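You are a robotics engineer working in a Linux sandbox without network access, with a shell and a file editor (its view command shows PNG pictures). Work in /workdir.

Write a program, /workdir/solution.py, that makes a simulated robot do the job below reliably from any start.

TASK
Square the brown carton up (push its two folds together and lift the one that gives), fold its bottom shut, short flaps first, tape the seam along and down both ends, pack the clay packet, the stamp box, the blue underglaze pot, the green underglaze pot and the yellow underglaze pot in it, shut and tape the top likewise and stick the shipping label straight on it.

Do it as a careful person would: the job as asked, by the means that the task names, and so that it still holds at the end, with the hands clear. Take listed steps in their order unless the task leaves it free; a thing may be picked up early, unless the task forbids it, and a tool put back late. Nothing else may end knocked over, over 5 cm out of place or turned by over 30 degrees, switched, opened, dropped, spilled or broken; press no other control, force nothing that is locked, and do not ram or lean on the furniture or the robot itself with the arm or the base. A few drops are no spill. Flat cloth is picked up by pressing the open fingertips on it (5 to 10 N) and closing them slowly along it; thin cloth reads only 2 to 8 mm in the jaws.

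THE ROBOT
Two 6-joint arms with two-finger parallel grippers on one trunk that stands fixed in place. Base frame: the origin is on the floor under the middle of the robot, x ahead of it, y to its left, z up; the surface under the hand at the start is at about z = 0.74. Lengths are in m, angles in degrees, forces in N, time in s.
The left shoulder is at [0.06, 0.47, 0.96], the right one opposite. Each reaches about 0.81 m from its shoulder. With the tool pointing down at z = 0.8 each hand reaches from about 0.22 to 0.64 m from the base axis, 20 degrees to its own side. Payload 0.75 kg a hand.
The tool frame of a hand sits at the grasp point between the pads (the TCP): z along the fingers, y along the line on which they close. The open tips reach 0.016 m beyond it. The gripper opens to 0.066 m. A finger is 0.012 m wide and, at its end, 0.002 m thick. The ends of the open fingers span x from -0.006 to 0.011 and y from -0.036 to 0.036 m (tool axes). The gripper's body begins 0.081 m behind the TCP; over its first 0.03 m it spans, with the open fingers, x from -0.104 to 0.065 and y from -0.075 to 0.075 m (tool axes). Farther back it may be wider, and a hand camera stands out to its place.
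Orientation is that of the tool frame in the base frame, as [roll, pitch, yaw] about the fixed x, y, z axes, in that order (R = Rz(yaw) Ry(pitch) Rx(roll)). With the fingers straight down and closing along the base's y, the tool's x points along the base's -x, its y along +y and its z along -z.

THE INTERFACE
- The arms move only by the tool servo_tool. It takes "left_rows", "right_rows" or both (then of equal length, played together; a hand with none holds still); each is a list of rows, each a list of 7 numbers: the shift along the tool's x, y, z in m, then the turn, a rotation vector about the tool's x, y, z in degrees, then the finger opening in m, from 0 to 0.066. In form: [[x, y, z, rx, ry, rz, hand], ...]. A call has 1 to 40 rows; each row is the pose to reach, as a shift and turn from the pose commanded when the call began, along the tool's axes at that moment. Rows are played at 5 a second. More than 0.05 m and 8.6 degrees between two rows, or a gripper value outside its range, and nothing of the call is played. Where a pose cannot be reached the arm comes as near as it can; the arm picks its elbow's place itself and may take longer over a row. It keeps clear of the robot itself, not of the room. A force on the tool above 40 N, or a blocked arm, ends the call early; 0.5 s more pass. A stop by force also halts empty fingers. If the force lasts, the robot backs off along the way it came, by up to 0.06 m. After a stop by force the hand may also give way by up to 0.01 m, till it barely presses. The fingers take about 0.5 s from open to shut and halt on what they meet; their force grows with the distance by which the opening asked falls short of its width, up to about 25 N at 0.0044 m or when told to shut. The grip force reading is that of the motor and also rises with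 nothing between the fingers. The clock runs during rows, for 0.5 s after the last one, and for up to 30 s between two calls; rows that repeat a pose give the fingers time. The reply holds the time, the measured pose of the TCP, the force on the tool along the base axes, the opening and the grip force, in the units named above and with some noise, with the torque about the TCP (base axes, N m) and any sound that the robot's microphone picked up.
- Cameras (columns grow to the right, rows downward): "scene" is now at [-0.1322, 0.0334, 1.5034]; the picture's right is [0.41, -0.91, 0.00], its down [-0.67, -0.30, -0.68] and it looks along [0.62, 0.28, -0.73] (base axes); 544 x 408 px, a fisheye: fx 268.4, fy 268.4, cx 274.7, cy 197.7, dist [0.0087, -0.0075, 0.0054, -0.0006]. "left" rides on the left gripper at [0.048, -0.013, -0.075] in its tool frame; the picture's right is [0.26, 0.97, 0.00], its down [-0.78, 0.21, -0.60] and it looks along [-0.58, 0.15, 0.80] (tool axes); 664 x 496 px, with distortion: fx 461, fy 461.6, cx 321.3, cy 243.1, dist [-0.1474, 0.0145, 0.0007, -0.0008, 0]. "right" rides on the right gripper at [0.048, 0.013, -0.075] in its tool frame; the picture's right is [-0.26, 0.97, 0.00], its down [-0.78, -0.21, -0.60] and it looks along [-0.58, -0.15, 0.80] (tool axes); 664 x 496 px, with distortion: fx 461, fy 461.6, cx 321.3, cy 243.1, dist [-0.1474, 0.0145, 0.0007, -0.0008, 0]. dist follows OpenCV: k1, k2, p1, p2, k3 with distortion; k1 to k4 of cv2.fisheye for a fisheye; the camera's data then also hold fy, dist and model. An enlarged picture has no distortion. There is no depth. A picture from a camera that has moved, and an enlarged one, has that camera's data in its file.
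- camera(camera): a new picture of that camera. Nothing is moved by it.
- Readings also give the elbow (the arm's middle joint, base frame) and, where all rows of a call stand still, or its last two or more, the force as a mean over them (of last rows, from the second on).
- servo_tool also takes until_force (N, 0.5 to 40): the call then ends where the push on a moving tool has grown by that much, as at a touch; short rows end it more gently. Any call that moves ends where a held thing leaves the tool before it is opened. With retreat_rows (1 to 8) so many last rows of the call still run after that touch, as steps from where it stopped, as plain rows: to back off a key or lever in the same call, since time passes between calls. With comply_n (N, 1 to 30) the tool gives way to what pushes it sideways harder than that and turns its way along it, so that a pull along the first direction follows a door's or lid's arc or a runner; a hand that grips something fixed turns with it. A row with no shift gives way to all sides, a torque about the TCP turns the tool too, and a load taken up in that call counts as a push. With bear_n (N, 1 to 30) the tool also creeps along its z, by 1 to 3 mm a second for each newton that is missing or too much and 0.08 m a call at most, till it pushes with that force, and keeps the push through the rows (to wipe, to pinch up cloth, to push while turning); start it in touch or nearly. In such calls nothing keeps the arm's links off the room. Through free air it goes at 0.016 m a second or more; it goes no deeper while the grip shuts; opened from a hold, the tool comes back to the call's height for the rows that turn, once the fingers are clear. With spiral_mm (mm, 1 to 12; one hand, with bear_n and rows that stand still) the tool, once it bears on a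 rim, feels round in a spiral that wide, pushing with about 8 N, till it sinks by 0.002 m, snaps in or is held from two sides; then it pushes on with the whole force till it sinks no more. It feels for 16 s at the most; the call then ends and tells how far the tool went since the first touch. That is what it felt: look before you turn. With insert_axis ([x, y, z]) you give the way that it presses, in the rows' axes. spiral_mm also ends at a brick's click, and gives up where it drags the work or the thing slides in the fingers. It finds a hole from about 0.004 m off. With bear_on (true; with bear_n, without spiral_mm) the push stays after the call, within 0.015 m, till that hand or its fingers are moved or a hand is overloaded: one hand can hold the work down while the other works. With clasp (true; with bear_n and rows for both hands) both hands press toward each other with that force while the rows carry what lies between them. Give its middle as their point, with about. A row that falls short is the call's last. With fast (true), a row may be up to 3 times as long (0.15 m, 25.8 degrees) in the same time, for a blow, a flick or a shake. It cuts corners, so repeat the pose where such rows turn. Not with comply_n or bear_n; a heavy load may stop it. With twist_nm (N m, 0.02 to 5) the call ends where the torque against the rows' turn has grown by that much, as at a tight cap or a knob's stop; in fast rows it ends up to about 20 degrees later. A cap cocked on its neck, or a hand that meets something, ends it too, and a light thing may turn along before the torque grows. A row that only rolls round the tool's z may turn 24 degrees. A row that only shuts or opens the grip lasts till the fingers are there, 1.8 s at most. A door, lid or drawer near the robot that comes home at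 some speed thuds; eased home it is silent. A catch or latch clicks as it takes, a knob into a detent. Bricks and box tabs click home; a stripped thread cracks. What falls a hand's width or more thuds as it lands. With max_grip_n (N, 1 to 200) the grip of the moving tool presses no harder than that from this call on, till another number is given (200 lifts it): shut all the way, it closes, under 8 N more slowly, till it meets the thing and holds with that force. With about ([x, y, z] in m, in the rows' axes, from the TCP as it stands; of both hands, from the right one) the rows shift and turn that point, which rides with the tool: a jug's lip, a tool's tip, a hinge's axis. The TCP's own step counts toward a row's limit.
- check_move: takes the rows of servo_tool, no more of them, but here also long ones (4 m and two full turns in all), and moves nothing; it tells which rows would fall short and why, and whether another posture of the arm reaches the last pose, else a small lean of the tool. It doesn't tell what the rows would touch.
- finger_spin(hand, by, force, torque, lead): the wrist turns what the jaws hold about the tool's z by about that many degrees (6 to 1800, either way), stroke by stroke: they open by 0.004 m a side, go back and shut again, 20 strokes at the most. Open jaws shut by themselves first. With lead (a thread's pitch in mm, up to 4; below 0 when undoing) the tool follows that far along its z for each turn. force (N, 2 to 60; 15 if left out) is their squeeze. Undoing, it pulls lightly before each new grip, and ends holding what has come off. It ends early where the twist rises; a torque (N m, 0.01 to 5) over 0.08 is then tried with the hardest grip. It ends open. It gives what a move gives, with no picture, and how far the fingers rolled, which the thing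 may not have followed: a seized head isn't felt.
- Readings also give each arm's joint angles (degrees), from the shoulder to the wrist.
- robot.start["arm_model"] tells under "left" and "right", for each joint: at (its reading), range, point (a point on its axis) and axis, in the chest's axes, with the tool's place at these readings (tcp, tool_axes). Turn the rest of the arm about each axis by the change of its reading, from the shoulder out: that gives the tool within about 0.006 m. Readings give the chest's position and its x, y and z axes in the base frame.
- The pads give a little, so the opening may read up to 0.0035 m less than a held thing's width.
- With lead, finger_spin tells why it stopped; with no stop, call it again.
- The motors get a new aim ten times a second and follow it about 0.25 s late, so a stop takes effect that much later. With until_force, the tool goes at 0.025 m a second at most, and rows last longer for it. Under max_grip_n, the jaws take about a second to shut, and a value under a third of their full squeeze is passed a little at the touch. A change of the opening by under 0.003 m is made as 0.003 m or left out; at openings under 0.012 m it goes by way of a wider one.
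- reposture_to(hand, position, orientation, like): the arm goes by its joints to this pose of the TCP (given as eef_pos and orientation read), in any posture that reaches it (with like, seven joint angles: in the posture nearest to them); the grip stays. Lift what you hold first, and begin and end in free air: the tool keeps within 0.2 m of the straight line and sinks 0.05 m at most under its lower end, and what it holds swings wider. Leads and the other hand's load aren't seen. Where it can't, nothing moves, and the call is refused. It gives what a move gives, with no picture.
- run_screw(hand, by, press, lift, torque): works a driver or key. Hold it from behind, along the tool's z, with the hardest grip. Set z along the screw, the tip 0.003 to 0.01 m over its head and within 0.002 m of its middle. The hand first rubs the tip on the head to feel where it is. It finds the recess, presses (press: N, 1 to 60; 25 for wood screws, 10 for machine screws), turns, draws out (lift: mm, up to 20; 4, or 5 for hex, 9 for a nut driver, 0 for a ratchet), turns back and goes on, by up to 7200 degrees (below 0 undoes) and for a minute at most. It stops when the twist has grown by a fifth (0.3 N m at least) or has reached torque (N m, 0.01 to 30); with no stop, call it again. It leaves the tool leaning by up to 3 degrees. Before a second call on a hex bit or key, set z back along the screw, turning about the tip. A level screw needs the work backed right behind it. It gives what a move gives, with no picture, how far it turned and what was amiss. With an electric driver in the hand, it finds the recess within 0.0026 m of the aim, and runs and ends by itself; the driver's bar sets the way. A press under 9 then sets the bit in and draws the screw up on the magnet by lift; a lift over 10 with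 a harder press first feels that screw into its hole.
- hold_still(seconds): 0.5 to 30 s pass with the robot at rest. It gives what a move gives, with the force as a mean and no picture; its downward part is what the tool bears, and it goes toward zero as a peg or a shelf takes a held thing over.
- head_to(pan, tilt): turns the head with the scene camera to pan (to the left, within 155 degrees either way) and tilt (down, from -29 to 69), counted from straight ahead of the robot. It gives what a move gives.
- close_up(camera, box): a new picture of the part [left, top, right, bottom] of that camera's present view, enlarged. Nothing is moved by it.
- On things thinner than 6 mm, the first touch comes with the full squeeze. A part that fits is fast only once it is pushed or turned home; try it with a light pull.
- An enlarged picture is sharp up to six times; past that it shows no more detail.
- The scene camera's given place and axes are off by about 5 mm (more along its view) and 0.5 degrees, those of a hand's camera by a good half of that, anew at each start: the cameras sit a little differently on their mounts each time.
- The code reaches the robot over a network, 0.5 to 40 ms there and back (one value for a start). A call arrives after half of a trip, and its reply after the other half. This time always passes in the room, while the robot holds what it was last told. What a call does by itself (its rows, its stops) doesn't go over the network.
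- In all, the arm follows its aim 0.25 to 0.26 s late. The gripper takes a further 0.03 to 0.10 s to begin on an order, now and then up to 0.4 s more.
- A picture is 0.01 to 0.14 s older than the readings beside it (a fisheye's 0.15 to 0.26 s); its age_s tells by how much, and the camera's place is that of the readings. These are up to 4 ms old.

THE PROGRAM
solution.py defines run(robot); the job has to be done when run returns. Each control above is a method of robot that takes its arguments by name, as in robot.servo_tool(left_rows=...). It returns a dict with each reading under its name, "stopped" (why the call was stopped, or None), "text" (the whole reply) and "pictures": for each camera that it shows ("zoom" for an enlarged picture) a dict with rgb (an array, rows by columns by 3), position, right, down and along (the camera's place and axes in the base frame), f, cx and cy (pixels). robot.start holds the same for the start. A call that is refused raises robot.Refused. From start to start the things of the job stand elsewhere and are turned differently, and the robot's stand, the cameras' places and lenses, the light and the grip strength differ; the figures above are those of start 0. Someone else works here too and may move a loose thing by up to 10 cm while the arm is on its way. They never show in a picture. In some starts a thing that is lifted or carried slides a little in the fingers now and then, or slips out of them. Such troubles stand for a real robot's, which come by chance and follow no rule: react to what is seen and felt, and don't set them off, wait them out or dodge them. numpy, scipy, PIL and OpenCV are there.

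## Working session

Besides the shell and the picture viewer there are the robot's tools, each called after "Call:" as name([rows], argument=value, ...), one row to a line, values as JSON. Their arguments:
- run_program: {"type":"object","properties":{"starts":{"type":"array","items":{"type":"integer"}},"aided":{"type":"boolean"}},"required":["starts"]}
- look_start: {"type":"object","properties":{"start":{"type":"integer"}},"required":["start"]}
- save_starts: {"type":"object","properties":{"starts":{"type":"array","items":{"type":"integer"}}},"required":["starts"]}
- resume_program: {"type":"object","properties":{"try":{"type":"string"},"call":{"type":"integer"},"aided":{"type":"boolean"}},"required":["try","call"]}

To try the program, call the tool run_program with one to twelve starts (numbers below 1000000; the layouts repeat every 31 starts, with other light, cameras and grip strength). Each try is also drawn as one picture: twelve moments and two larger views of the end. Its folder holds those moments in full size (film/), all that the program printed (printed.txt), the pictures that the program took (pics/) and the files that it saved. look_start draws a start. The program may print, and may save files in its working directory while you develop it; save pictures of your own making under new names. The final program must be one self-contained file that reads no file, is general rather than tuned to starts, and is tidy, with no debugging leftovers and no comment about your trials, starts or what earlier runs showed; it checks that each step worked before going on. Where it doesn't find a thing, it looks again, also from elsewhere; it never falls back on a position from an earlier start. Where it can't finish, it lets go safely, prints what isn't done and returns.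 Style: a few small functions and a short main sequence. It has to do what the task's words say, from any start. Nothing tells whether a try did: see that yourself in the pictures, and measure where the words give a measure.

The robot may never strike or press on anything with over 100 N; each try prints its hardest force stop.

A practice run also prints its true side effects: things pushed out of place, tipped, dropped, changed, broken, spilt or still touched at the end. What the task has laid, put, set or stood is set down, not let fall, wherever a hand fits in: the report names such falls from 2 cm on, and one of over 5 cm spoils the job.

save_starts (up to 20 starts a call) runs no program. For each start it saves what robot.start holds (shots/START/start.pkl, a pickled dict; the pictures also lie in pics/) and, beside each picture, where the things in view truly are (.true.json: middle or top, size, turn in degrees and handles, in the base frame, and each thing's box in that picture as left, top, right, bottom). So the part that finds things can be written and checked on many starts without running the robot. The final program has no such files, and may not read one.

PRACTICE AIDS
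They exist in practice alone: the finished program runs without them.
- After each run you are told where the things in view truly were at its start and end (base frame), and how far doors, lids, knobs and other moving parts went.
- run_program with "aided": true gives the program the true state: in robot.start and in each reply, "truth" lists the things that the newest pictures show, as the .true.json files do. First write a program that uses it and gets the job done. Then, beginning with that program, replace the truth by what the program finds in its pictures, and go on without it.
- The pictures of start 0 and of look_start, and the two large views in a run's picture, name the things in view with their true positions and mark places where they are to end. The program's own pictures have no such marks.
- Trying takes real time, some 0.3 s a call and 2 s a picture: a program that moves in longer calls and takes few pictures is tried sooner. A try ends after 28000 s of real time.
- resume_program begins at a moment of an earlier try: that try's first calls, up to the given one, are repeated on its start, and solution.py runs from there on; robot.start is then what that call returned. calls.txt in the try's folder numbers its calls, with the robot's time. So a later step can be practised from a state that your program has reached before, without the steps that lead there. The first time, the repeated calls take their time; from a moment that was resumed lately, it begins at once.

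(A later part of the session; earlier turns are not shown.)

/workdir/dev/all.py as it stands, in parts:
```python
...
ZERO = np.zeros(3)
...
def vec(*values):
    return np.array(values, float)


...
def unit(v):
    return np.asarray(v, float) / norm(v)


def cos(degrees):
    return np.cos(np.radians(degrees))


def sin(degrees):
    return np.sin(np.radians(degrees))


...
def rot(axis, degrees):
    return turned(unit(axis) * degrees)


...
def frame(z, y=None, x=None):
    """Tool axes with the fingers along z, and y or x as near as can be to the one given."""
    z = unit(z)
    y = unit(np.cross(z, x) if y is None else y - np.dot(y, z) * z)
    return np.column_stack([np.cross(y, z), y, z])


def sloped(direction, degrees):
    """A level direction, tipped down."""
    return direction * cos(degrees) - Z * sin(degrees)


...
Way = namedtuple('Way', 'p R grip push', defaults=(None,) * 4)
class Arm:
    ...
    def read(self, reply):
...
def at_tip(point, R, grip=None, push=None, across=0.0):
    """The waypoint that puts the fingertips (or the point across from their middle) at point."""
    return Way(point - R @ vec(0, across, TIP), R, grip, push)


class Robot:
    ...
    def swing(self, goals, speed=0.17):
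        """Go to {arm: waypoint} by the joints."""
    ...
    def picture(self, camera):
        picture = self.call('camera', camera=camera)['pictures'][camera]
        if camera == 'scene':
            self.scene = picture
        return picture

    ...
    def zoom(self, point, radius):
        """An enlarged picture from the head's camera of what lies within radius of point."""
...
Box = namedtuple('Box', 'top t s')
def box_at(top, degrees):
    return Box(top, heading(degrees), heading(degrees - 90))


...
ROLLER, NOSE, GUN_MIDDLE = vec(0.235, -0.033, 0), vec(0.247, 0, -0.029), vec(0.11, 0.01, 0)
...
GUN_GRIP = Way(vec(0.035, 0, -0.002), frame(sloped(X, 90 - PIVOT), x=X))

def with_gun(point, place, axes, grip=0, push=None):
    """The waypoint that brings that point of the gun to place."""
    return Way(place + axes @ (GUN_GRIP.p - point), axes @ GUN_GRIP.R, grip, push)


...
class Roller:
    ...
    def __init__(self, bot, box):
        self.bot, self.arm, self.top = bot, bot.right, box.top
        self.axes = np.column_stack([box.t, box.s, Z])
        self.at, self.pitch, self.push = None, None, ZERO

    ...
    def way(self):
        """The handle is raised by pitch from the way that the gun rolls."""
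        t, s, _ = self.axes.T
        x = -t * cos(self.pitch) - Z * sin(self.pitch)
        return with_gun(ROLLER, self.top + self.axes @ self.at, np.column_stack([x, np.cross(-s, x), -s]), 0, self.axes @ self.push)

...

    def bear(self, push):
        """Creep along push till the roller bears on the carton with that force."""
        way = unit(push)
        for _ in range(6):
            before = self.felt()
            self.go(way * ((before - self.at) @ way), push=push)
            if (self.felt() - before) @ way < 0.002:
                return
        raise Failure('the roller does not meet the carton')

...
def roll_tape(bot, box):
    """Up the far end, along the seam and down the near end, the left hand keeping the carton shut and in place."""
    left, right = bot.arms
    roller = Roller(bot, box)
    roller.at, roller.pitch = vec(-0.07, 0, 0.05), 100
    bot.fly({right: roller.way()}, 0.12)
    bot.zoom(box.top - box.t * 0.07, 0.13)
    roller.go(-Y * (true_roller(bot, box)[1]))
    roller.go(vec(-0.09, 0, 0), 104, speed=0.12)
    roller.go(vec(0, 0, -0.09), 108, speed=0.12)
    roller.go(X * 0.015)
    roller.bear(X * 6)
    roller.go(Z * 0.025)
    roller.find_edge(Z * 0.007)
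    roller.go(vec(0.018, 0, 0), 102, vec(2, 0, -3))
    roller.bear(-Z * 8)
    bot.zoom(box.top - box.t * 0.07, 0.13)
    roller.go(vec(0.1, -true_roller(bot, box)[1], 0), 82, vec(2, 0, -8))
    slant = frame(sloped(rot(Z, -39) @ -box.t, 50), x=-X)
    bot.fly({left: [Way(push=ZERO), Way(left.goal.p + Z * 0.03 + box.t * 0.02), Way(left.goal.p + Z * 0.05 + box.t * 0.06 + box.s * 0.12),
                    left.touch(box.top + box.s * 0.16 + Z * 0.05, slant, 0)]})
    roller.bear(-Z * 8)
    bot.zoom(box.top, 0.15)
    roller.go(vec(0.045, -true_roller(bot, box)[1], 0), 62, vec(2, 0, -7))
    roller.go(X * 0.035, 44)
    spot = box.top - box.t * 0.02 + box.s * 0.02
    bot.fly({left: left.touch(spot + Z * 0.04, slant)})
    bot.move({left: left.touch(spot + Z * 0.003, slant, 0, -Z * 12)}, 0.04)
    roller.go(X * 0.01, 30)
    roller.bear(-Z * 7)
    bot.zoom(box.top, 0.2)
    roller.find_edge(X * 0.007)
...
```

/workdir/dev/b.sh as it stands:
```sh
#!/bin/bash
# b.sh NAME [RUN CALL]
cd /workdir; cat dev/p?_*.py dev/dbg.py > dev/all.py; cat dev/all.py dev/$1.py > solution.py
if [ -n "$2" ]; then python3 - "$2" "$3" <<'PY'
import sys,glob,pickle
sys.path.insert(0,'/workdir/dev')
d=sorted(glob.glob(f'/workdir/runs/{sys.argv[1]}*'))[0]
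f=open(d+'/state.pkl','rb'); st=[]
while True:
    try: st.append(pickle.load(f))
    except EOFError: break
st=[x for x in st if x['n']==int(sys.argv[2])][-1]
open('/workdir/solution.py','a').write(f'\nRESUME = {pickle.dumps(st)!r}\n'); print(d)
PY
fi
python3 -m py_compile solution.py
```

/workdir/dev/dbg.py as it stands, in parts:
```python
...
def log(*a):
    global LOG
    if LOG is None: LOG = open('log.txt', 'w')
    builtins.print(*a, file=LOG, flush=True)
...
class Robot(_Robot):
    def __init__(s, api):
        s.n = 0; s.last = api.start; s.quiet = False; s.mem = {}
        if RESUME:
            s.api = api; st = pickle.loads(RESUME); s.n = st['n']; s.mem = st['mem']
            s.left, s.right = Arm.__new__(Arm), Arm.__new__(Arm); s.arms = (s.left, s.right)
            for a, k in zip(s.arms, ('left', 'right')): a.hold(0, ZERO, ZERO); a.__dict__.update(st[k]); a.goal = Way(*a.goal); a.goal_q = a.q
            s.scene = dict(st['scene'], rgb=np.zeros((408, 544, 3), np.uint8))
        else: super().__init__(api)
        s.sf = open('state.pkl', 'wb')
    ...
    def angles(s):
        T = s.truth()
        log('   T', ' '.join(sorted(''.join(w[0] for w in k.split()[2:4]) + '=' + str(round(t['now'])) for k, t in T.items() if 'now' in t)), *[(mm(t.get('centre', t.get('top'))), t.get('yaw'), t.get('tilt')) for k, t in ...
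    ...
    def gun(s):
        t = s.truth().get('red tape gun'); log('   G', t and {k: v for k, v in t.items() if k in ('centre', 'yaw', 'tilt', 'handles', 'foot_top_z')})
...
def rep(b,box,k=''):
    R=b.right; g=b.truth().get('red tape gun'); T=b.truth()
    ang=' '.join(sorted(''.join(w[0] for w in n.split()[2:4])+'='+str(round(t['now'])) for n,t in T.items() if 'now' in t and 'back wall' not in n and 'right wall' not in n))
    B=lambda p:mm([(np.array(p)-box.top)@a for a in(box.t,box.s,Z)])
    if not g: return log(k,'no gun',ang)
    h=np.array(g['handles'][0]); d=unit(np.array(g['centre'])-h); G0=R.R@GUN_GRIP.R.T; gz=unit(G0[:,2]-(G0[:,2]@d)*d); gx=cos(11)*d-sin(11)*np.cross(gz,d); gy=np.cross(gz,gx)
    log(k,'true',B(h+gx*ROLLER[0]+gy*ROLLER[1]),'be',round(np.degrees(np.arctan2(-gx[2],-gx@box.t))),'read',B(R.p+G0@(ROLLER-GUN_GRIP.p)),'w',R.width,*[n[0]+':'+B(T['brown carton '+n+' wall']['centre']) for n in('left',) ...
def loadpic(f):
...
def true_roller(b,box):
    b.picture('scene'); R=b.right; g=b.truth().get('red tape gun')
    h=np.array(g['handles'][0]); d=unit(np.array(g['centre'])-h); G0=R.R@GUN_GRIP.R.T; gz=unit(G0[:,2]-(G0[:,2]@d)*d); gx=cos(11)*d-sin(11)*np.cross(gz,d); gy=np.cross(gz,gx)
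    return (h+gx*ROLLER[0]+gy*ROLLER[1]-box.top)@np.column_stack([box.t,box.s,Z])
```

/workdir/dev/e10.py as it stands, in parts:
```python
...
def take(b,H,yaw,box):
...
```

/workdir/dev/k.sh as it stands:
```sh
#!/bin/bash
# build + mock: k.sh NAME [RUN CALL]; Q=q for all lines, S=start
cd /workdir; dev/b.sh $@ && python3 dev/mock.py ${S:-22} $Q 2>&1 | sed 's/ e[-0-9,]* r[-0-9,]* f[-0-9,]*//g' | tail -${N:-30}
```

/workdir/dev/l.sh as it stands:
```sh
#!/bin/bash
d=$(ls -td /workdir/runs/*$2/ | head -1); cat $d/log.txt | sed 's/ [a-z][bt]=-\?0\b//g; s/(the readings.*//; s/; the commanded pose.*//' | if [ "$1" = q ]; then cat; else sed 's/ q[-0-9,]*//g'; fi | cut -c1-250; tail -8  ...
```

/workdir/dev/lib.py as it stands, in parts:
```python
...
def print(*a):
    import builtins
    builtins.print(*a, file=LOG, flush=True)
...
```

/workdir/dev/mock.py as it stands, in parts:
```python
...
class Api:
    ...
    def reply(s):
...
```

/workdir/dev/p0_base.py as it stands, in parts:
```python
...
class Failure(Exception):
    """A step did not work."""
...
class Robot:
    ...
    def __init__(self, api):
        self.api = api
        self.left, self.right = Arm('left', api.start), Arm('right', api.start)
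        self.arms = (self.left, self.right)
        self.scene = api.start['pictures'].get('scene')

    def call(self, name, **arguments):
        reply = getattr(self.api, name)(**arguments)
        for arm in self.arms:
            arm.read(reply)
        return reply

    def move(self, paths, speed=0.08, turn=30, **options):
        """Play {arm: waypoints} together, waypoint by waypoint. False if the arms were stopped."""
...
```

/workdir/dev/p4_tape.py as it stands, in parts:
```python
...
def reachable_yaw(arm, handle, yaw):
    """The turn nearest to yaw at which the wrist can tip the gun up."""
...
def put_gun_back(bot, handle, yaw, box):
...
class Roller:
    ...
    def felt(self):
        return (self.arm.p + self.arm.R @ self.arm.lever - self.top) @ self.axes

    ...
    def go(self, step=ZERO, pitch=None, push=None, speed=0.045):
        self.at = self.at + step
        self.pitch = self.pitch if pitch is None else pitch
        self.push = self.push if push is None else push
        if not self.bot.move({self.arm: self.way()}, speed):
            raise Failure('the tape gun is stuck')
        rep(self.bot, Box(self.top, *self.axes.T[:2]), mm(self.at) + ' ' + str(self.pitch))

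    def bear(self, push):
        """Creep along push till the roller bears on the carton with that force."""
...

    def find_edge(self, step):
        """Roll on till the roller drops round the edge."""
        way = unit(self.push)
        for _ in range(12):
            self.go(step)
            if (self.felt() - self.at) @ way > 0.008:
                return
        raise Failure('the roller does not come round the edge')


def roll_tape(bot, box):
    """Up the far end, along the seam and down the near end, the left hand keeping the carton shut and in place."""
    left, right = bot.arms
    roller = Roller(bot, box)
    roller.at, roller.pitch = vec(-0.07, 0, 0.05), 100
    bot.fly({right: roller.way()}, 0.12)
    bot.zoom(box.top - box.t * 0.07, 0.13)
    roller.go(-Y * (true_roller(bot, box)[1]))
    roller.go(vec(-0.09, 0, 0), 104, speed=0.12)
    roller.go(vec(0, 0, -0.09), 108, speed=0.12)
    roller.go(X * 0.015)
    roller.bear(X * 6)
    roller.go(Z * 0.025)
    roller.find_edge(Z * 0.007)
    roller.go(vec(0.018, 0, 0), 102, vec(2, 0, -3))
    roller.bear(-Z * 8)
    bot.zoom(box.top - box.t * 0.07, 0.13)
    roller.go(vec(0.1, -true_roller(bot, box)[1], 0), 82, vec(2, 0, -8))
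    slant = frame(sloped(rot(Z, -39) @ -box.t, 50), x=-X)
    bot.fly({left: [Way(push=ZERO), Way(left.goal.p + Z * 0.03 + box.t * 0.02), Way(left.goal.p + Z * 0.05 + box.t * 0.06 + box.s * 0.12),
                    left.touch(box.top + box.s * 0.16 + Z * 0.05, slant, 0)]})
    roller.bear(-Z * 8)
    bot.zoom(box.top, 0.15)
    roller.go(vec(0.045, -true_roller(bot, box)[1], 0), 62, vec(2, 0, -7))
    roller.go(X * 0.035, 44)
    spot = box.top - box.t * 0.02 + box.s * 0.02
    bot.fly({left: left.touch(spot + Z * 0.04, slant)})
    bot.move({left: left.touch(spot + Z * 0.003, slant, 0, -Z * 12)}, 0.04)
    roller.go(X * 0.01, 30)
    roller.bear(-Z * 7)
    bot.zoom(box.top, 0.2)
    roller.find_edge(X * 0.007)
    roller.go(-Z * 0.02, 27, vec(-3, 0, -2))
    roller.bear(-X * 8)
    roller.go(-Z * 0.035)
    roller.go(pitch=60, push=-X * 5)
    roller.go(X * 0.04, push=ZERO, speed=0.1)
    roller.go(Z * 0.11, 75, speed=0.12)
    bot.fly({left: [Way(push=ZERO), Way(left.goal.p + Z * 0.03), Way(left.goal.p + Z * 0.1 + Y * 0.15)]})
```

Call:
resume_program(try="059_start22", call=291, aided=true)

```text
start 22: the program ran to its end; ended at 689 s after 76 calls; force stops 0; side effects: none; picture: runs/063_start22/film.png
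truly, at the start (base frame, m): brown carton middle [0.429, -0.042, 0.742], turned -90.0 degrees; clay packet middle [0.393, 0.279, 0.759], turned 7.0 degrees; brown carton inside top [0.38, -0.042, 0.818], turned -90.0 degrees; stamp box middle [0.492, 0.137, 0.756], turned -51.0 degrees; blue underglaze pot middle [0.34, 0.128, 0.763], turned -78.0 degrees; green underglaze pot middle [0.501, 0.263, 0.763], turned 10.0 degrees; yellow underglaze pot middle [0.318, 0.215, 0.763], turned 116.0 degrees; shipping label middle [0.613, 0.182, 0.815], turned -79.0 degrees; brown carton left bottom flap middle [0.339, -0.007, 0.748], turned to 0.0 degrees (shut 90.0, open 0.0); brown carton front bottom flap middle [0.335, -0.042, 0.742], turned to 0.0 degrees (shut 90.0, open 0.0); label feeder middle [0.639, 0.186, 0.777], turned -79.0 degrees; brown carton left wall middle [0.429, -0.007, 0.748], turned to 2.0 degrees (shut 90.0, open 0.0); brown carton back bottom flap middle [0.335, -0.192, 0.751], turned to 0.0 degrees (shut 90.0, open 0.0); brown carton left top flap middle [0.519, -0.007, 0.748], turned to 0.0 degrees (shut 90.0, open 0.0); brown carton back wall middle [0.429, -0.192, 0.751], turned to 178.0 degrees (shut 90.0, open 0.0); middle mould piece middle [0.5, 0.579, 0.779], turned -85.0 degrees
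truly, at the end (base frame, m): brown carton middle [0.465, -0.003, 0.797], turned -49.0 degrees; clay packet middle [0.364, 0.008, 0.766], turned 125.0 degrees; shipping label middle [0.613, 0.182, 0.815], turned -79.0 degrees; brown carton left top flap middle [0.362, 0.0, 0.849], turned to 89.8 degrees (shut 90.0, open 0.0); brown carton front top flap middle [0.436, -0.028, 0.854], turned to 88.7 degrees (shut 90.0, open 0.0); brown carton left wall middle [0.335, 0.028, 0.797], turned to 87.6 degrees (shut 90.0, open 0.0); red tape gun middle [0.47, -0.498, 0.769], turned -18.0 degrees; brown carton back top flap middle [0.382, -0.084, 0.853], turned to 90.2 degrees (shut 90.0, open 0.0); brown carton right top flap middle [0.457, -0.113, 0.846], turned to 94.3 degrees (shut 90.0, open 0.0); brown carton back wall middle [0.354, -0.109, 0.797], turned to 92.4 degrees (shut 90.0, open 0.0); label feeder middle [0.639, 0.186, 0.777], turned -79.0 degrees; brown carton right wall middle [0.483, -0.14, 0.797], turned to 87.6 degrees (shut 90.0, open 0.0); leaflet middle [0.704, -0.16, 0.873], turned -88.0 degrees
truly, parts that move: brown carton left bottom flap turns from 90 (shut) to 0 (open) degrees: 0 at the start, 0 to 91.3 on the way, 89.7 at the end; brown carton front bottom flap turns from 90 (shut) to 0 (open) degrees: 0 at the start, 0 to 90.3 on the way, 90 at the end; brown carton left wall turns from 90 (shut) to 0 (open) degrees: 2 at the start, 2 to 87.6 on the way, 87.6 at the end; brown carton back bottom flap turns from 90 (shut) to 0 (open) degrees: 0 at the start, 0 to 90 on the way, 90 at the end; brown carton left top flap turns from 90 (shut) to 0 (open) degrees: 0 at the start, -74.9 to 146.5 on the way, 89.8 at the end; brown carton back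 wall turns from 90 (shut) to 0 (open) degrees: 178 at the start, 92.4 to 178 on the way, 92.4 at the end; brown carton right top flap turns from 90 (shut) to 0 (open) degrees: -50 at the start, -50.8 to 156.3 on the way, 94.3 at the end; brown carton right wall turns from 90 (shut) to 0 (open) degrees: 87.4 at the start, 87.4 to 87.6 on the way, 87.6 at the end
```

```bash
cd /workdir; dev/l.sh; python3 dev/m.py - 3 440 left zoom
```

```text
 l:109,1,-57 r:-114,0,-57 L76,20,5 e17,10,2 R-96,-36,71 e1,-2,-8 bb=90 bt=90 fb=90 ft=87 lb=90 lt=91 lw=88 rt=94
-70,-14,50 100 true -68,5,46 be 101 read -70,-12,47 w 0.0217 l:109,-1,-57
-160,-14,50 104 true -164,4,48 be 104 read -163,-14,50 w 0.0217 l:109,-1,-57
-160,-14,-40 108 true -166,6,-45 be 108 read -161,-10,-39 w 0.0217 l:109,-1,-57
-145,-14,-40 108 true -147,3,-50 be 109 read -144,-12,-44 w 0.0217 l:109,-1,-57
   ! 315 heard: rip
-144,-14,-40 108 true -129,6,-48 be 110 read -122,-11,-41 w 0.0219 l:109,-1,-57
-122,-14,-40 108 true -128,8,-53 be 106 read -112,-11,-41 w 0.0224 l:109,-1,-57
-112,-14,-40 108 true -128,7,-56 be 104 read -105,-11,-40 w 0.023 l:109,-1,-57
   ! 318 heard: snap, rip
-105,-14,-40 108 true -127,10,-59 be 103 read -100,-11,-41 w 0.0236 l:109,-1,-57
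-100,-14,-40 108 true -128,8,-58 be 102 read -99,-9,-40 w 0.0236 l:109,-1,-57
   ! 320 heard: snap, rip
-100,-14,-15 108 true -128,9,-37 be 101 read -97,-11,-18 w 0.0239 l:109,-1,-57
-100,-14,-8 108 true -128,8,-30 be 101 read -96,-11,-12 w 0.0239 l:109,-1,-57
-100,-14,-1 108 true -129,7,-22 be 101 read -96,-11,-4 w 0.0239 l:109,-1,-57
   ! 323 heard: rip
-100,-14,6 108 true -128,7,-15 be 101 read -96,-11,3 w 0.0241 l:109,-1,-57
-100,-14,13 108 true -126,8,-8 be 101 read -96,-11,10 w 0.0241 l:109,-1,-57
-100,-14,20 108 true -128,10,0 be 101 read -96,-11,17 w 0.0241 l:109,-1,-57
   ! 326 heard: rip
-100,-14,27 108 true -70,7,28 be 113 read -71,-9,34 w 0.0217 l:109,-1,-57
-82,-14,27 102 true -70,2,16 be 104 read -69,-15,22 w 0.0217 l:109,-1,-57
   ! 328 heard: rip
-82,-14,22 102 true -69,1,16 be 105 read -76,-13,19 w 0.0219 l:109,-1,-57
-82,-14,19 102 true -70,2,15 be 105 read -78,-12,18 w 0.022 l:109,-1,-57
   ! 332 heard: rip, rip, rip
18,-15,19 82 true 47,11,16 be 88 read 26,-10,22 w 0.022 l:109,-1,-57
18,-15,22 82 true 46,10,15 be 87 read 27,-12,22 w 0.0219 l:109,-1,-57
   ! 337 heard: rip
63,-24,22 62 true 72,7,14 be 63 read 68,-16,26 w 0.0219 l:109,-1,-57
   ! 338 heard: rip, rip
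98,-24,22 44 true 96,7,13 be 43 read 104,-20,18 w 0.0224 l:109,-1,-57
108,-24,22 30 true 103,8,13 be 29 read 115,-20,12 w 0.0226 l:109,-1,-57
108,-24,12 30 true 100,10,13 be 26 read 113,-18,9 w 0.0232 l:109,-1,-57
108,-24,9 30 true 100,8,12 be 26 read 113,-18,8 w 0.0234 l:109,-1,-57
115,-24,9 30 true 99,9,13 be 25 read 114,-18,7 w 0.0234 l:109,-1,-57
122,-24,9 30 true 103,9,12 be 25 read 118,-17,5 w 0.0234 l:109,-1,-57
129,-24,9 30 true 108,10,12 be 25 read 123,-16,5 w 0.0232 l:109,-1,-57
   ! no IK 348 right 0 197,154,991 d 0.604
136,-24,9 30 true 138,3,-19 be 32 read 136,-22,-2 w 0.0217 l:109,-1,-57
   ! no IK 349 right 0 196,155,984 d 0.605
136,-24,-11 27 true 135,2,-47 be 31 read 132,-21,-31 w 0.0217 l:109,-1,-57
   ! no IK 350 right 0 194,158,963 d 0.606
132,-24,-11 27 true 131,1,-55 be 30 read 128,-23,-38 w 0.0217 l:109,-1,-57
   ! 351 heard: snap, rip
128,-24,-11 27 true 124,-2,-50 be 32 read 114,-18,-19 w 0.023 l:108,-1,-57
114,-24,-11 27 true 124,-10,-58 be 37 read 104,-18,-14 w 0.0239 l:108,0,-57
   ! 353 heard: snap, rip
104,-24,-11 27 true 121,-19,-61 be 38 read 99,-19,-15 w 0.0245 l:108,0,-57
99,-24,-11 27 true 121,-22,-61 be 39 read 97,-19,-15 w 0.0247 l:107,-1,-57
   ! 355 heard: rip
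99,-24,-46 27 true 121,-22,-90 be 39 read 96,-19,-42 w 0.0247 l:107,-1,-57
99,-24,-46 60 true 149,-28,-63 be 72 read 100,-15,-35 w 0.0249 l:107,-1,-57
139,-24,-46 60 true 174,-27,-67 be 70 read 137,-20,-42 w 0.023 l:107,-1,-57
   ! 358 heard: snap
139,-24,64 75 true 172,-21,47 be 84 read 134,-19,60 w 0.0228 l:107,-1,-57
   G {'centre': [0.47, -0.498, 0.769], 'yaw': -18.0, 'tilt': 0, 'foot_top_z': [0.74, 0.798], 'handles': [[0.376, -0.486, 0.769]]}
   T bb=90 bt=90 bw=92 fb=90 ft=89 lb=90 lt=90 lw=88 rt=94 rw=88 ('465,-3,797', -49.0, 90) ('407,-54,748', -49.0, None)
/workdir/runs/063_start22 6
```

View /workdir/tmp/m.png

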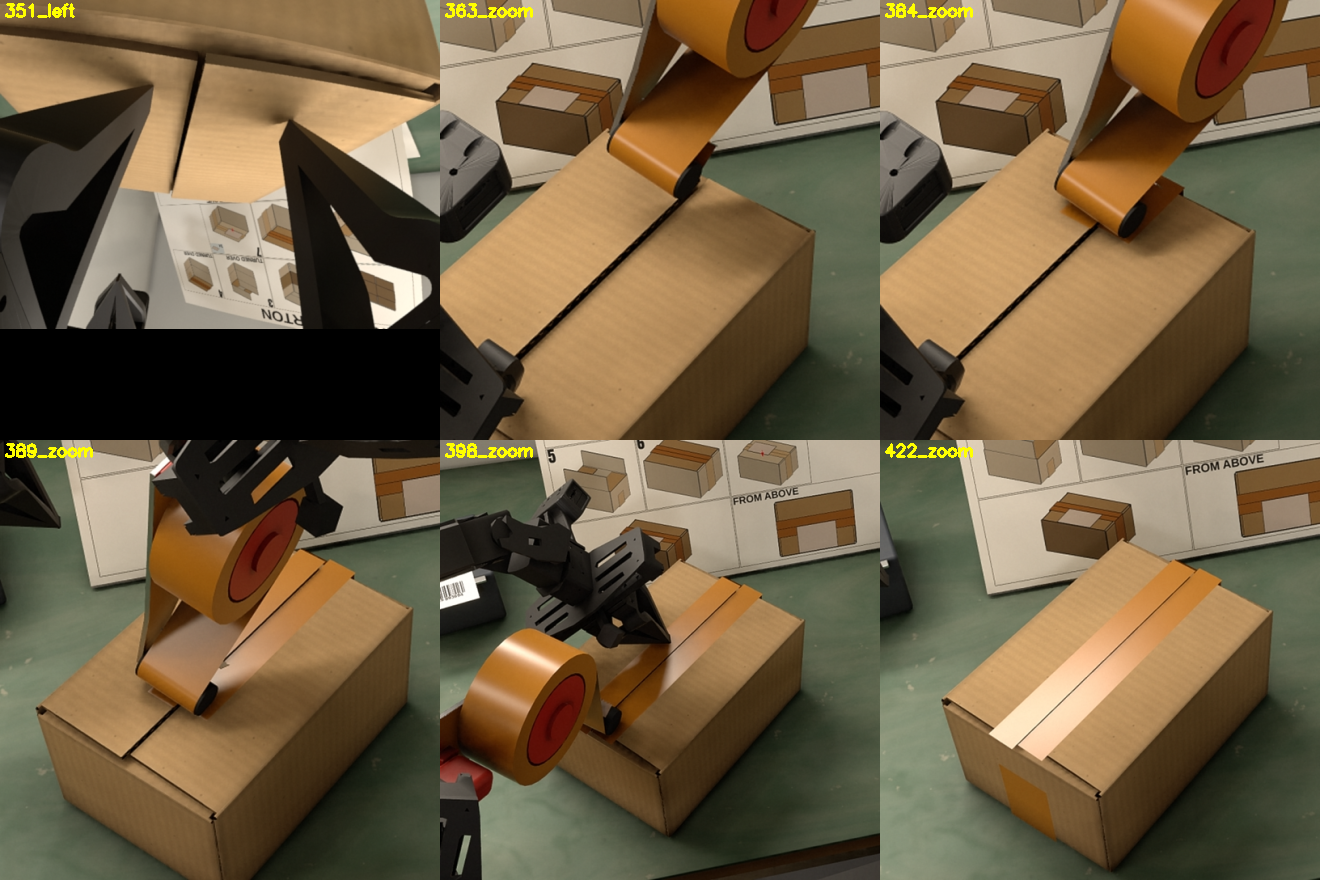

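```bash
cd /workdir
grep -n -m3 -B1 close_up runs/063_start22/calls.txt >/dev/null; sed -n '296,312p' runs/063_start22/calls.txt | tr '\n' ';'
python3 - <<'E'
s=open('dev/p4_tape.py').read()
s=s.replace("roller.bear(X * 6)","roller.bear(X * 3)").replace("roller.go(vec(0.018, 0, 0), 102, vec(2, 0, -3))\n    roller.bear(-Z * 8)","roller.go(vec(0.012, 0, 0), 102, vec(1, 0, -2))\n    roller.bear(-Z * 5)")
s=s.replace("82, vec(2, 0, -8))","82, vec(1, 0, -5))").replace("    roller.bear(-Z * 8)\n    bot.zoom(box.top, 0.15)","    roller.bear(-Z * 5)\n    bot.zoom(box.top, 0.15)").replace("62, vec(2, 0, -7))","62, vec(1, 0, -4))")
s=s.replace("roller.go(X * 0.035, 44)","roller.go(X * 0.025, 44, -Z * 3)").replace("roller.go(X * 0.01, 30)\n    roller.bear(-Z * 7)","roller.go(X * 0.01, 30)\n    roller.bear(-Z * 2.5)")
s=s.replace("roller.go(-Z * 0.02, 27, vec(-3, 0, -2))\n    roller.bear(-X * 8)","roller.go(-Z * 0.008, 27, vec(-2, 0, 0))\n    roller.bear(-X * 4)").replace("roller.go(-Z * 0.035)\n    roller.go(pitch=60, push=-X * 5)","roller.go(-Z * 0.02)\n    roller.go(-Z * 0.02)\n    roller.go(pitch=45)\n    roller.go(pitch=60)")
s=s.replace("> 0.008:","> 0.006:")
open('dev/p4_tape.py','w').write(s)
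E
cat > dev/e15.py <<'E'
def main(b):
    L,R=b.arms; b.quiet=True
    box=box_at(vec(.406,-.052,.854),131); H=vec(.362,-.482,.769); yaw=reachable_yaw(R,H,-17)
    roll_tape(b,box); put_gun_back(b,H,yaw,box); b.picture('scene'); b.gun(); b.zoom(box.top,.17); b.angles()
    b.swing({R:at_tip(box.top-box.t*.24+Z*.03,frame(sloped(box.t,60),x=-box.t),.066)}); b.picture('right')
E
```

```text
296 585.1 s servo_tool;297 585.1 s camera;298 585.2 s camera;299 592.6 s servo_tool;300 594.1 s servo_tool;301 595.5 s servo_tool;302 597.4 s servo_tool;303 600.4 s servo_tool;304 601.7 s servo_tool;305 603.0 s servo_tool;306 604.4 s servo_tool;307 608.8 s servo_tool;308 611.7 s servo_tool;309 611.8 s close_up;310 611.8 s camera;311 612.7 s servo_tool;312 614.5 s servo_tool;
```

```bash
cd /workdir; sed -i 's/box.top-box.t\*.24+Z\*.03,frame(sloped(box.t,60),x=-box.t)/box.top-box.t*.19+Z*.03,frame(sloped(box.t,85),x=-box.t)/' dev/e15.py; Q=q dev/k.sh e15 063 307 | grep -v '^3' | tail -3
```

```text
    h=np.array(g['handles'][0]); d=unit(np.array(g['centre'])-h); G0=R.R@GUN_GRIP.R.T; gz=unit(G0[:,2]-(G0[:,2]@d)*d); gx=cos(11)*d-sin(11)*np.cross(gz,d); gy=np.cross(gz,gx)
               ~^^^^^^^^^^^
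TypeError: 'NoneType' object is not subscriptable
```

Call:
resume_program(try="063_start22", call=307, aided=true)

```text
start 22: the program ran to its end; ended at 631 s after 23 calls; force stops 0; side effects: carton back top is still touched; carton front top is still touched; tape gun is still touched; tape gun does not stay where it was left; picture: runs/064_start22/film.png
truly, at the start (base frame, m): brown carton middle [0.429, -0.042, 0.742], turned -90.0 degrees; clay packet middle [0.393, 0.279, 0.759], turned 7.0 degrees; brown carton inside top [0.38, -0.042, 0.818], turned -90.0 degrees; stamp box middle [0.492, 0.137, 0.756], turned -51.0 degrees; blue underglaze pot middle [0.34, 0.128, 0.763], turned -78.0 degrees; green underglaze pot middle [0.501, 0.263, 0.763], turned 10.0 degrees; yellow underglaze pot middle [0.318, 0.215, 0.763], turned 116.0 degrees; shipping label middle [0.613, 0.182, 0.815], turned -79.0 degrees; brown carton left bottom flap middle [0.339, -0.007, 0.748], turned to 0.0 degrees (shut 90.0, open 0.0); brown carton front bottom flap middle [0.335, -0.042, 0.742], turned to 0.0 degrees (shut 90.0, open 0.0); label feeder middle [0.639, 0.186, 0.777], turned -79.0 degrees; brown carton left wall middle [0.429, -0.007, 0.748], turned to 2.0 degrees (shut 90.0, open 0.0); brown carton back bottom flap middle [0.335, -0.192, 0.751], turned to 0.0 degrees (shut 90.0, open 0.0); brown carton left top flap middle [0.519, -0.007, 0.748], turned to 0.0 degrees (shut 90.0, open 0.0); brown carton back wall middle [0.429, -0.192, 0.751], turned to 178.0 degrees (shut 90.0, open 0.0); middle mould piece middle [0.5, 0.579, 0.779], turned -85.0 degrees
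truly, at the end (base frame, m): brown carton middle [0.464, -0.001, 0.797], turned -49.0 degrees; stamp box middle [0.464, -0.105, 0.763], turned -46.0 degrees; yellow underglaze pot middle [0.457, -0.029, 0.768], turned 160.0 degrees; shipping label middle [0.613, 0.182, 0.815], turned -79.0 degrees; brown carton left top flap middle [0.36, 0.002, 0.848], turned to 91.1 degrees (shut 90.0, open 0.0); brown carton left wall middle [0.334, 0.03, 0.797], turned to 87.5 degrees (shut 90.0, open 0.0); brown carton front top flap middle [0.435, -0.027, 0.855], turned to 87.0 degrees (shut 90.0, open 0.0); red tape gun middle [0.529, -0.212, 0.941], turned 81.0 degrees; brown carton back top flap middle [0.381, -0.082, 0.853], turned to 90.4 degrees (shut 90.0, open 0.0); brown carton back wall middle [0.352, -0.107, 0.797], turned to 92.5 degrees (shut 90.0, open 0.0); brown carton right top flap middle [0.455, -0.111, 0.846], turned to 94.4 degrees (shut 90.0, open 0.0); brown carton right bottom flap middle [0.455, -0.111, 0.745], turned to 89.7 degrees (shut 90.0, open 0.0); brown carton right wall middle [0.481, -0.139, 0.797], turned to 87.5 degrees (shut 90.0, open 0.0); leaflet middle [0.704, -0.16, 0.873], turned -88.0 degrees; label feeder middle [0.639, 0.186, 0.777], turned -79.0 degrees
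truly, parts that move: brown carton left bottom flap turns from 90 (shut) to 0 (open) degrees: 0 at the start, 0 to 89.7 on the way, 89.7 at the end; brown carton front bottom flap turns from 90 (shut) to 0 (open) degrees: 0 at the start, 0 to 90 on the way, 90 at the end; brown carton left wall turns from 90 (shut) to 0 (open) degrees: 2 at the start, 2 to 87.5 on the way, 87.5 at the end; brown carton back bottom flap turns from 90 (shut) to 0 (open) degrees: 0 at the start, 0 to 0 on the way, 0 at the end; brown carton left top flap turns from 90 (shut) to 0 (open) degrees: 0 at the start, 0 to 91.1 on the way, 91.1 at the end; brown carton back wall turns from 90 (shut) to 0 (open) degrees: 178 at the start, 92.5 to 178 on the way, 92.5 at the end; brown carton back top flap turns from 90 (shut) to 0 (open) degrees: 90.4 at the start, 90.4 to 90.4 on the way, 90.4 at the end; brown carton front top flap turns from 90 (shut) to 0 (open) degrees: 90.4 at the start, 85.9 to 90.4 on the way, 87 at the end
```

```bash
cd /workdir; dev/l.sh | sed 's/ l:.*//; s/ w 0.0/ w/'; python3 dev/m.py - 3 440 right zoom 380-500
```

```text
-70,-13,50 100 true -70,7,46 be 101 read -71,-10,47 w217
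-160,-13,50 104 true -163,6,48 be 105 read -163,-12,49 w217
-160,-13,-40 108 true -166,5,-44 be 108 read -162,-9,-38 w217
-145,-13,-40 108 true -147,4,-50 be 109 read -143,-11,-44 w217
-143,-13,-40 108 true -128,7,-46 be 110 read -124,-8,-41 w217
-124,-13,-40 108 true -127,7,-48 be 109 read -122,-8,-42 w217
-122,-13,-40 108 true -127,6,-48 be 109 read -121,-9,-41 w217
-122,-13,-15 108 true -129,8,-26 be 108 read -120,-10,-19 w219
-122,-13,-8 108 true -127,10,-17 be 108 read -121,-10,-12 w219
-122,-13,-1 108 true -128,10,-12 be 107 read -121,-10,-5 w219
-122,-13,6 108 true -128,9,-4 be 108 read -121,-10,2 w219
-122,-13,13 108 true -123,13,7 be 108 read -116,-9,13 w219
-122,-13,20 108 true -116,12,15 be 109 read -109,-10,20 w219
-110,-13,20 102 true -115,13,14 be 102 read -110,-10,17 w219
-110,-13,17 102 true -117,16,10 be 101 read -115,-11,12 w217
-110,-13,12 102 true -126,18,4 be 100 read -121,-11,8 w217
-110,-13,8 102 true -128,10,-8 be 100 read -124,-16,-4 w217
-110,-13,-4 102 true -126,10,-18 be 100 read -123,-16,-15 w217
-110,-13,-15 102 true -126,11,-30 be 100 read -122,-16,-26 w217
-110,-13,-26 102 true -126,11,-41 be 100 read -122,-15,-36 w217
FAILURE the roller does not meet the carton [('main', 756), ('roll_tape', 560), ('bear', 533)]Traceback (most recent call last):
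  File "/workdir/dev/m.py", line 22, in <module>
    H=max(i.shape[0] for i in ims)
ValueError: max() iterable argument is empty
```

View /workdir/tmp/m.png

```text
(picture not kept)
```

```bash
cd /workdir; python3 - <<'E'
s=open('dev/p0_base.py').read()
s=s.replace("""        for arm in self.arms:
            arm.read(reply)
        return reply
""","""        for arm in self.arms:
            arm.read(reply)
        self.heard += [sound for line in reply['text'].splitlines() if line.startswith('heard:') for sound in line[6:].replace(',', ' ').split()]
        return reply
""").replace("        self.scene = api.start['pictures'].get('scene')\n","        self.scene, self.heard = api.start['pictures'].get('scene'), []\n")
open('dev/p0_base.py','w').write(s)
s=open('dev/dbg.py').read()
s=s.replace("s.quiet = False; s.mem = {}","s.quiet = False; s.mem = {}; s.heard = []")
open('dev/dbg.py','w').write(s)
s=open('dev/p4_tape.py').read()
s=s.replace("""            if (self.felt() - self.at) @ way > 0.006:
                return
""","""            if (self.felt() - self.at) @ way > 0.008:
                self.at = self.at + (self.felt() - self.at) * (1, 0, 1)
                return
""")
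s=s.replace("""    def find_edge(""","""    def anchor(self):
        \"\"\"Press on till the tape is heard to take.\"\"\"
        self.bot.heard.clear()
        for _ in range(12):
            self.go(X * 0.006, push=X * 3)
            if 'rip' in self.bot.heard:
                self.at[0] = self.felt()[0]
                return
        raise Failure('the tape does not take')

    def find_edge(""")
s=s.replace("    roller.go(X * 0.015)\n    roller.bear(X * 3)\n    roller.go(Z * 0.025)","    roller.anchor()\n    roller.go(Z * 0.025, push=X * 5)")
s=s.replace("roller.go(vec(0.012, 0, 0), 102, vec(1, 0, -2))","roller.go(X * 0.015, 106, vec(1, 0, -3))")
s=s.replace("roller.bear(-Z * 2.5)","roller.bear(-Z * 3)").replace("roller.go(-Z * 0.008, 27, vec(-2, 0, 0))\n    roller.bear(-X * 4)","roller.go(Z * 0.004, 28, -X * 2)\n    roller.bear(-X * 5)")
open('dev/p4_tape.py','w').write(s)
E
dev/b.sh e15 063 307
```

```text
/workdir/runs/063_start22
```

Call:
resume_program(try="063_start22", call=307, aided=true)

```text
start 22: the program ran to its end; ended at 626 s after 18 calls; force stops 0; side effects: carton back top is still touched; carton front top is still touched; tape gun is still touched; picture: runs/065_start22/film.png
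truly, at the start (base frame, m): brown carton middle [0.429, -0.042, 0.742], turned -90.0 degrees; clay packet middle [0.393, 0.279, 0.759], turned 7.0 degrees; brown carton inside top [0.38, -0.042, 0.818], turned -90.0 degrees; stamp box middle [0.492, 0.137, 0.756], turned -51.0 degrees; blue underglaze pot middle [0.34, 0.128, 0.763], turned -78.0 degrees; green underglaze pot middle [0.501, 0.263, 0.763], turned 10.0 degrees; yellow underglaze pot middle [0.318, 0.215, 0.763], turned 116.0 degrees; shipping label middle [0.613, 0.182, 0.815], turned -79.0 degrees; brown carton left bottom flap middle [0.339, -0.007, 0.748], turned to 0.0 degrees (shut 90.0, open 0.0); brown carton front bottom flap middle [0.335, -0.042, 0.742], turned to 0.0 degrees (shut 90.0, open 0.0); label feeder middle [0.639, 0.186, 0.777], turned -79.0 degrees; brown carton left wall middle [0.429, -0.007, 0.748], turned to 2.0 degrees (shut 90.0, open 0.0); brown carton back bottom flap middle [0.335, -0.192, 0.751], turned to 0.0 degrees (shut 90.0, open 0.0); brown carton left top flap middle [0.519, -0.007, 0.748], turned to 0.0 degrees (shut 90.0, open 0.0); brown carton back wall middle [0.429, -0.192, 0.751], turned to 178.0 degrees (shut 90.0, open 0.0); middle mould piece middle [0.5, 0.579, 0.779], turned -85.0 degrees
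truly, at the end (base frame, m): brown carton middle [0.464, -0.001, 0.797], turned -49.0 degrees; stamp box middle [0.464, -0.105, 0.763], turned -46.0 degrees; yellow underglaze pot middle [0.457, -0.029, 0.768], turned 160.0 degrees; shipping label middle [0.613, 0.182, 0.815], turned -79.0 degrees; brown carton left top flap middle [0.36, 0.002, 0.848], turned to 91.1 degrees (shut 90.0, open 0.0); brown carton left wall middle [0.334, 0.03, 0.797], turned to 87.5 degrees (shut 90.0, open 0.0); brown carton front top flap middle [0.435, -0.026, 0.855], turned to 86.9 degrees (shut 90.0, open 0.0); red tape gun middle [0.509, -0.233, 0.925], turned 67.0 degrees; brown carton back top flap middle [0.381, -0.082, 0.853], turned to 90.4 degrees (shut 90.0, open 0.0); brown carton back wall middle [0.352, -0.107, 0.797], turned to 92.5 degrees (shut 90.0, open 0.0); brown carton right top flap middle [0.455, -0.111, 0.846], turned to 94.4 degrees (shut 90.0, open 0.0); brown carton right bottom flap middle [0.455, -0.111, 0.745], turned to 89.7 degrees (shut 90.0, open 0.0); brown carton right wall middle [0.481, -0.139, 0.797], turned to 87.5 degrees (shut 90.0, open 0.0); leaflet middle [0.704, -0.16, 0.873], turned -88.0 degrees; label feeder middle [0.639, 0.186, 0.777], turned -79.0 degrees
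truly, parts that move: brown carton left bottom flap turns from 90 (shut) to 0 (open) degrees: 0 at the start, 0 to 0 on the way, 0 at the end; brown carton front bottom flap turns from 90 (shut) to 0 (open) degrees: 0 at the start, 0 to 0 on the way, 0 at the end; brown carton left wall turns from 90 (shut) to 0 (open) degrees: 2 at the start, 2 to 87.5 on the way, 87.5 at the end; brown carton back bottom flap turns from 90 (shut) to 0 (open) degrees: 0 at the start, 0 to 0 on the way, 0 at the end; brown carton left top flap turns from 90 (shut) to 0 (open) degrees: 0 at the start, 0 to 91.1 on the way, 91.1 at the end; brown carton back wall turns from 90 (shut) to 0 (open) degrees: 178 at the start, 92.5 to 178 on the way, 92.5 at the end; brown carton front top flap turns from 90 (shut) to 0 (open) degrees: 86.9 at the start, 86.9 to 86.9 on the way, 86.9 at the end; brown carton back top flap turns from 90 (shut) to 0 (open) degrees: 90.4 at the start, 90.4 to 90.4 on the way, 90.4 at the end
```

```bash
cd /workdir; dev/l.sh | sed 's/ l:.*//; s/ w 0.0/ w/'; python3 dev/m.py - 3 440 right zoom 380-500
```

```text
-70,-54,50 100 true -70,9,53 be 101 read -70,-51,48 w217
-160,-54,50 104 true -169,4,52 be 103 read -163,-54,49 w217
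-160,-54,-40 108 true -171,5,-40 be 107 read -162,-51,-39 w217
-154,-54,-40 108 true -144,6,-43 be 110 read -137,-51,-41 w217
-148,-54,-40 108 true -139,5,-43 be 110 read -130,-52,-40 w217
-142,-54,-40 108 true -132,4,-42 be 110 read -124,-51,-40 w217
-136,-54,-40 108 true -129,5,-42 be 109 read -120,-51,-39 w217
-130,-54,-40 108 true -127,5,-42 be 109 read -120,-50,-40 w217
-124,-54,-40 108 true -128,5,-43 be 109 read -119,-50,-40 w217
-118,-54,-40 108 true -128,5,-43 be 108 read -116,-50,-40 w217
-112,-54,-40 108 true -128,6,-44 be 107 read -115,-49,-40 w219
-106,-54,-40 108 true -128,8,-45 be 105 read -112,-49,-40 w219
-100,-54,-40 108 true -129,5,-47 be 104 read -109,-49,-40 w22
-94,-54,-40 108 true -129,5,-49 be 103 read -106,-48,-40 w222
-88,-54,-40 108 true -127,6,-50 be 102 read -102,-48,-40 w226
FAILURE the tape does not take [('main', 767), ('roll_tape', 567), ('anchor', 544)]Traceback (most recent call last):
  File "/workdir/dev/m.py", line 22, in <module>
    H=max(i.shape[0] for i in ims)
ValueError: max() iterable argument is empty
```

View /workdir/tmp/m.png

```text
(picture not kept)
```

```bash
cd /workdir
python3 - <<'E'
s=open('dev/p4_tape.py').read()
s=s.replace('''def with_gun(point, place, axes, grip=0, push=None):
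    """The waypoint that brings that point of the gun to place."""
    return Way(place + axes @ (GUN_GRIP.p - point), axes @ GUN_GRIP.R, grip, push)''','''def with_gun(point, place, axes, grip=0, push=None, held=GUN_GRIP):
    """The waypoint that brings that point of the gun to place."""
    return Way(place + axes @ (held.p - point), axes @ held.R, grip, push)''')
s=s.replace("self.at, self.pitch, self.push = None, None, ZERO","self.at, self.pitch, self.push, self.held = None, None, ZERO, GUN_GRIP")
s=s.replace("0, self.axes @ self.push)","0, self.axes @ self.push, self.held)")
s=s.replace("    def bear(self",'''    def straighten(self):
        """Turn the hand by as much as the gun has turned in it."""
        off = true_roller(self.bot, Box(self.top, *self.axes.T[:2]))[1] - self.felt()[1]
        self.held = self.held._replace(R=rot(Y, -np.degrees(off / 0.2)) @ self.held.R)
        self.arm.lever = self.held.R.T @ (ROLLER - self.held.p)
        log('straighten', round(off * 1000), round(self.felt()[1] * 1000))

    def bear(self''')
s=s.replace("    roller.go(-Y * (true_roller(bot, box)[1]))\n","    roller.straighten()\n    roller.go()\n")
s=s.replace("    roller.go(vec(0.1, -true_roller(bot, box)[1], 0), 82,","    roller.straighten()\n    roller.go(X * 0.1, 82,").replace("    roller.go(vec(0.045, -true_roller(bot, box)[1], 0), 62,","    roller.straighten()\n    roller.go(X * 0.045, 62,")
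open('dev/p4_tape.py','w').write(s)
s=open('dev/dbg.py').read()
s=s.replace("'read',B(R.p+G0@(ROLLER-GUN_GRIP.p))","'read',B(R.p+R.R@R.lever)").replace("gz=unit(G0[:,2]-(G0[:,2]@d)*d); gx=cos(11)*d-sin(11)*np.cross(gz,d); gy=np.cross(gz,gx)","gz=unit(np.cross(d,G0[:,1])); gx=cos(11)*d-sin(11)*np.cross(gz,d); gy=np.cross(gz,gx)")
open('dev/dbg.py','w').write(s)
E
dev/b.sh e15 065 308; python3 - <<'E'
import sys; sys.path.insert(0,'/workdir/dev')
from all import *
# sign check: gun z = -s ; roller further +s (=-z) than felt
held=GUN_GRIP; R=np.eye(3)@held.R
new=rot(Y,-10)@held.R
print(R@(new.T@(ROLLER-held.p))-(ROLLER-held.p))
E
```

```text
/workdir/runs/065_start22
[-0.0027  0.     -0.0348]
```

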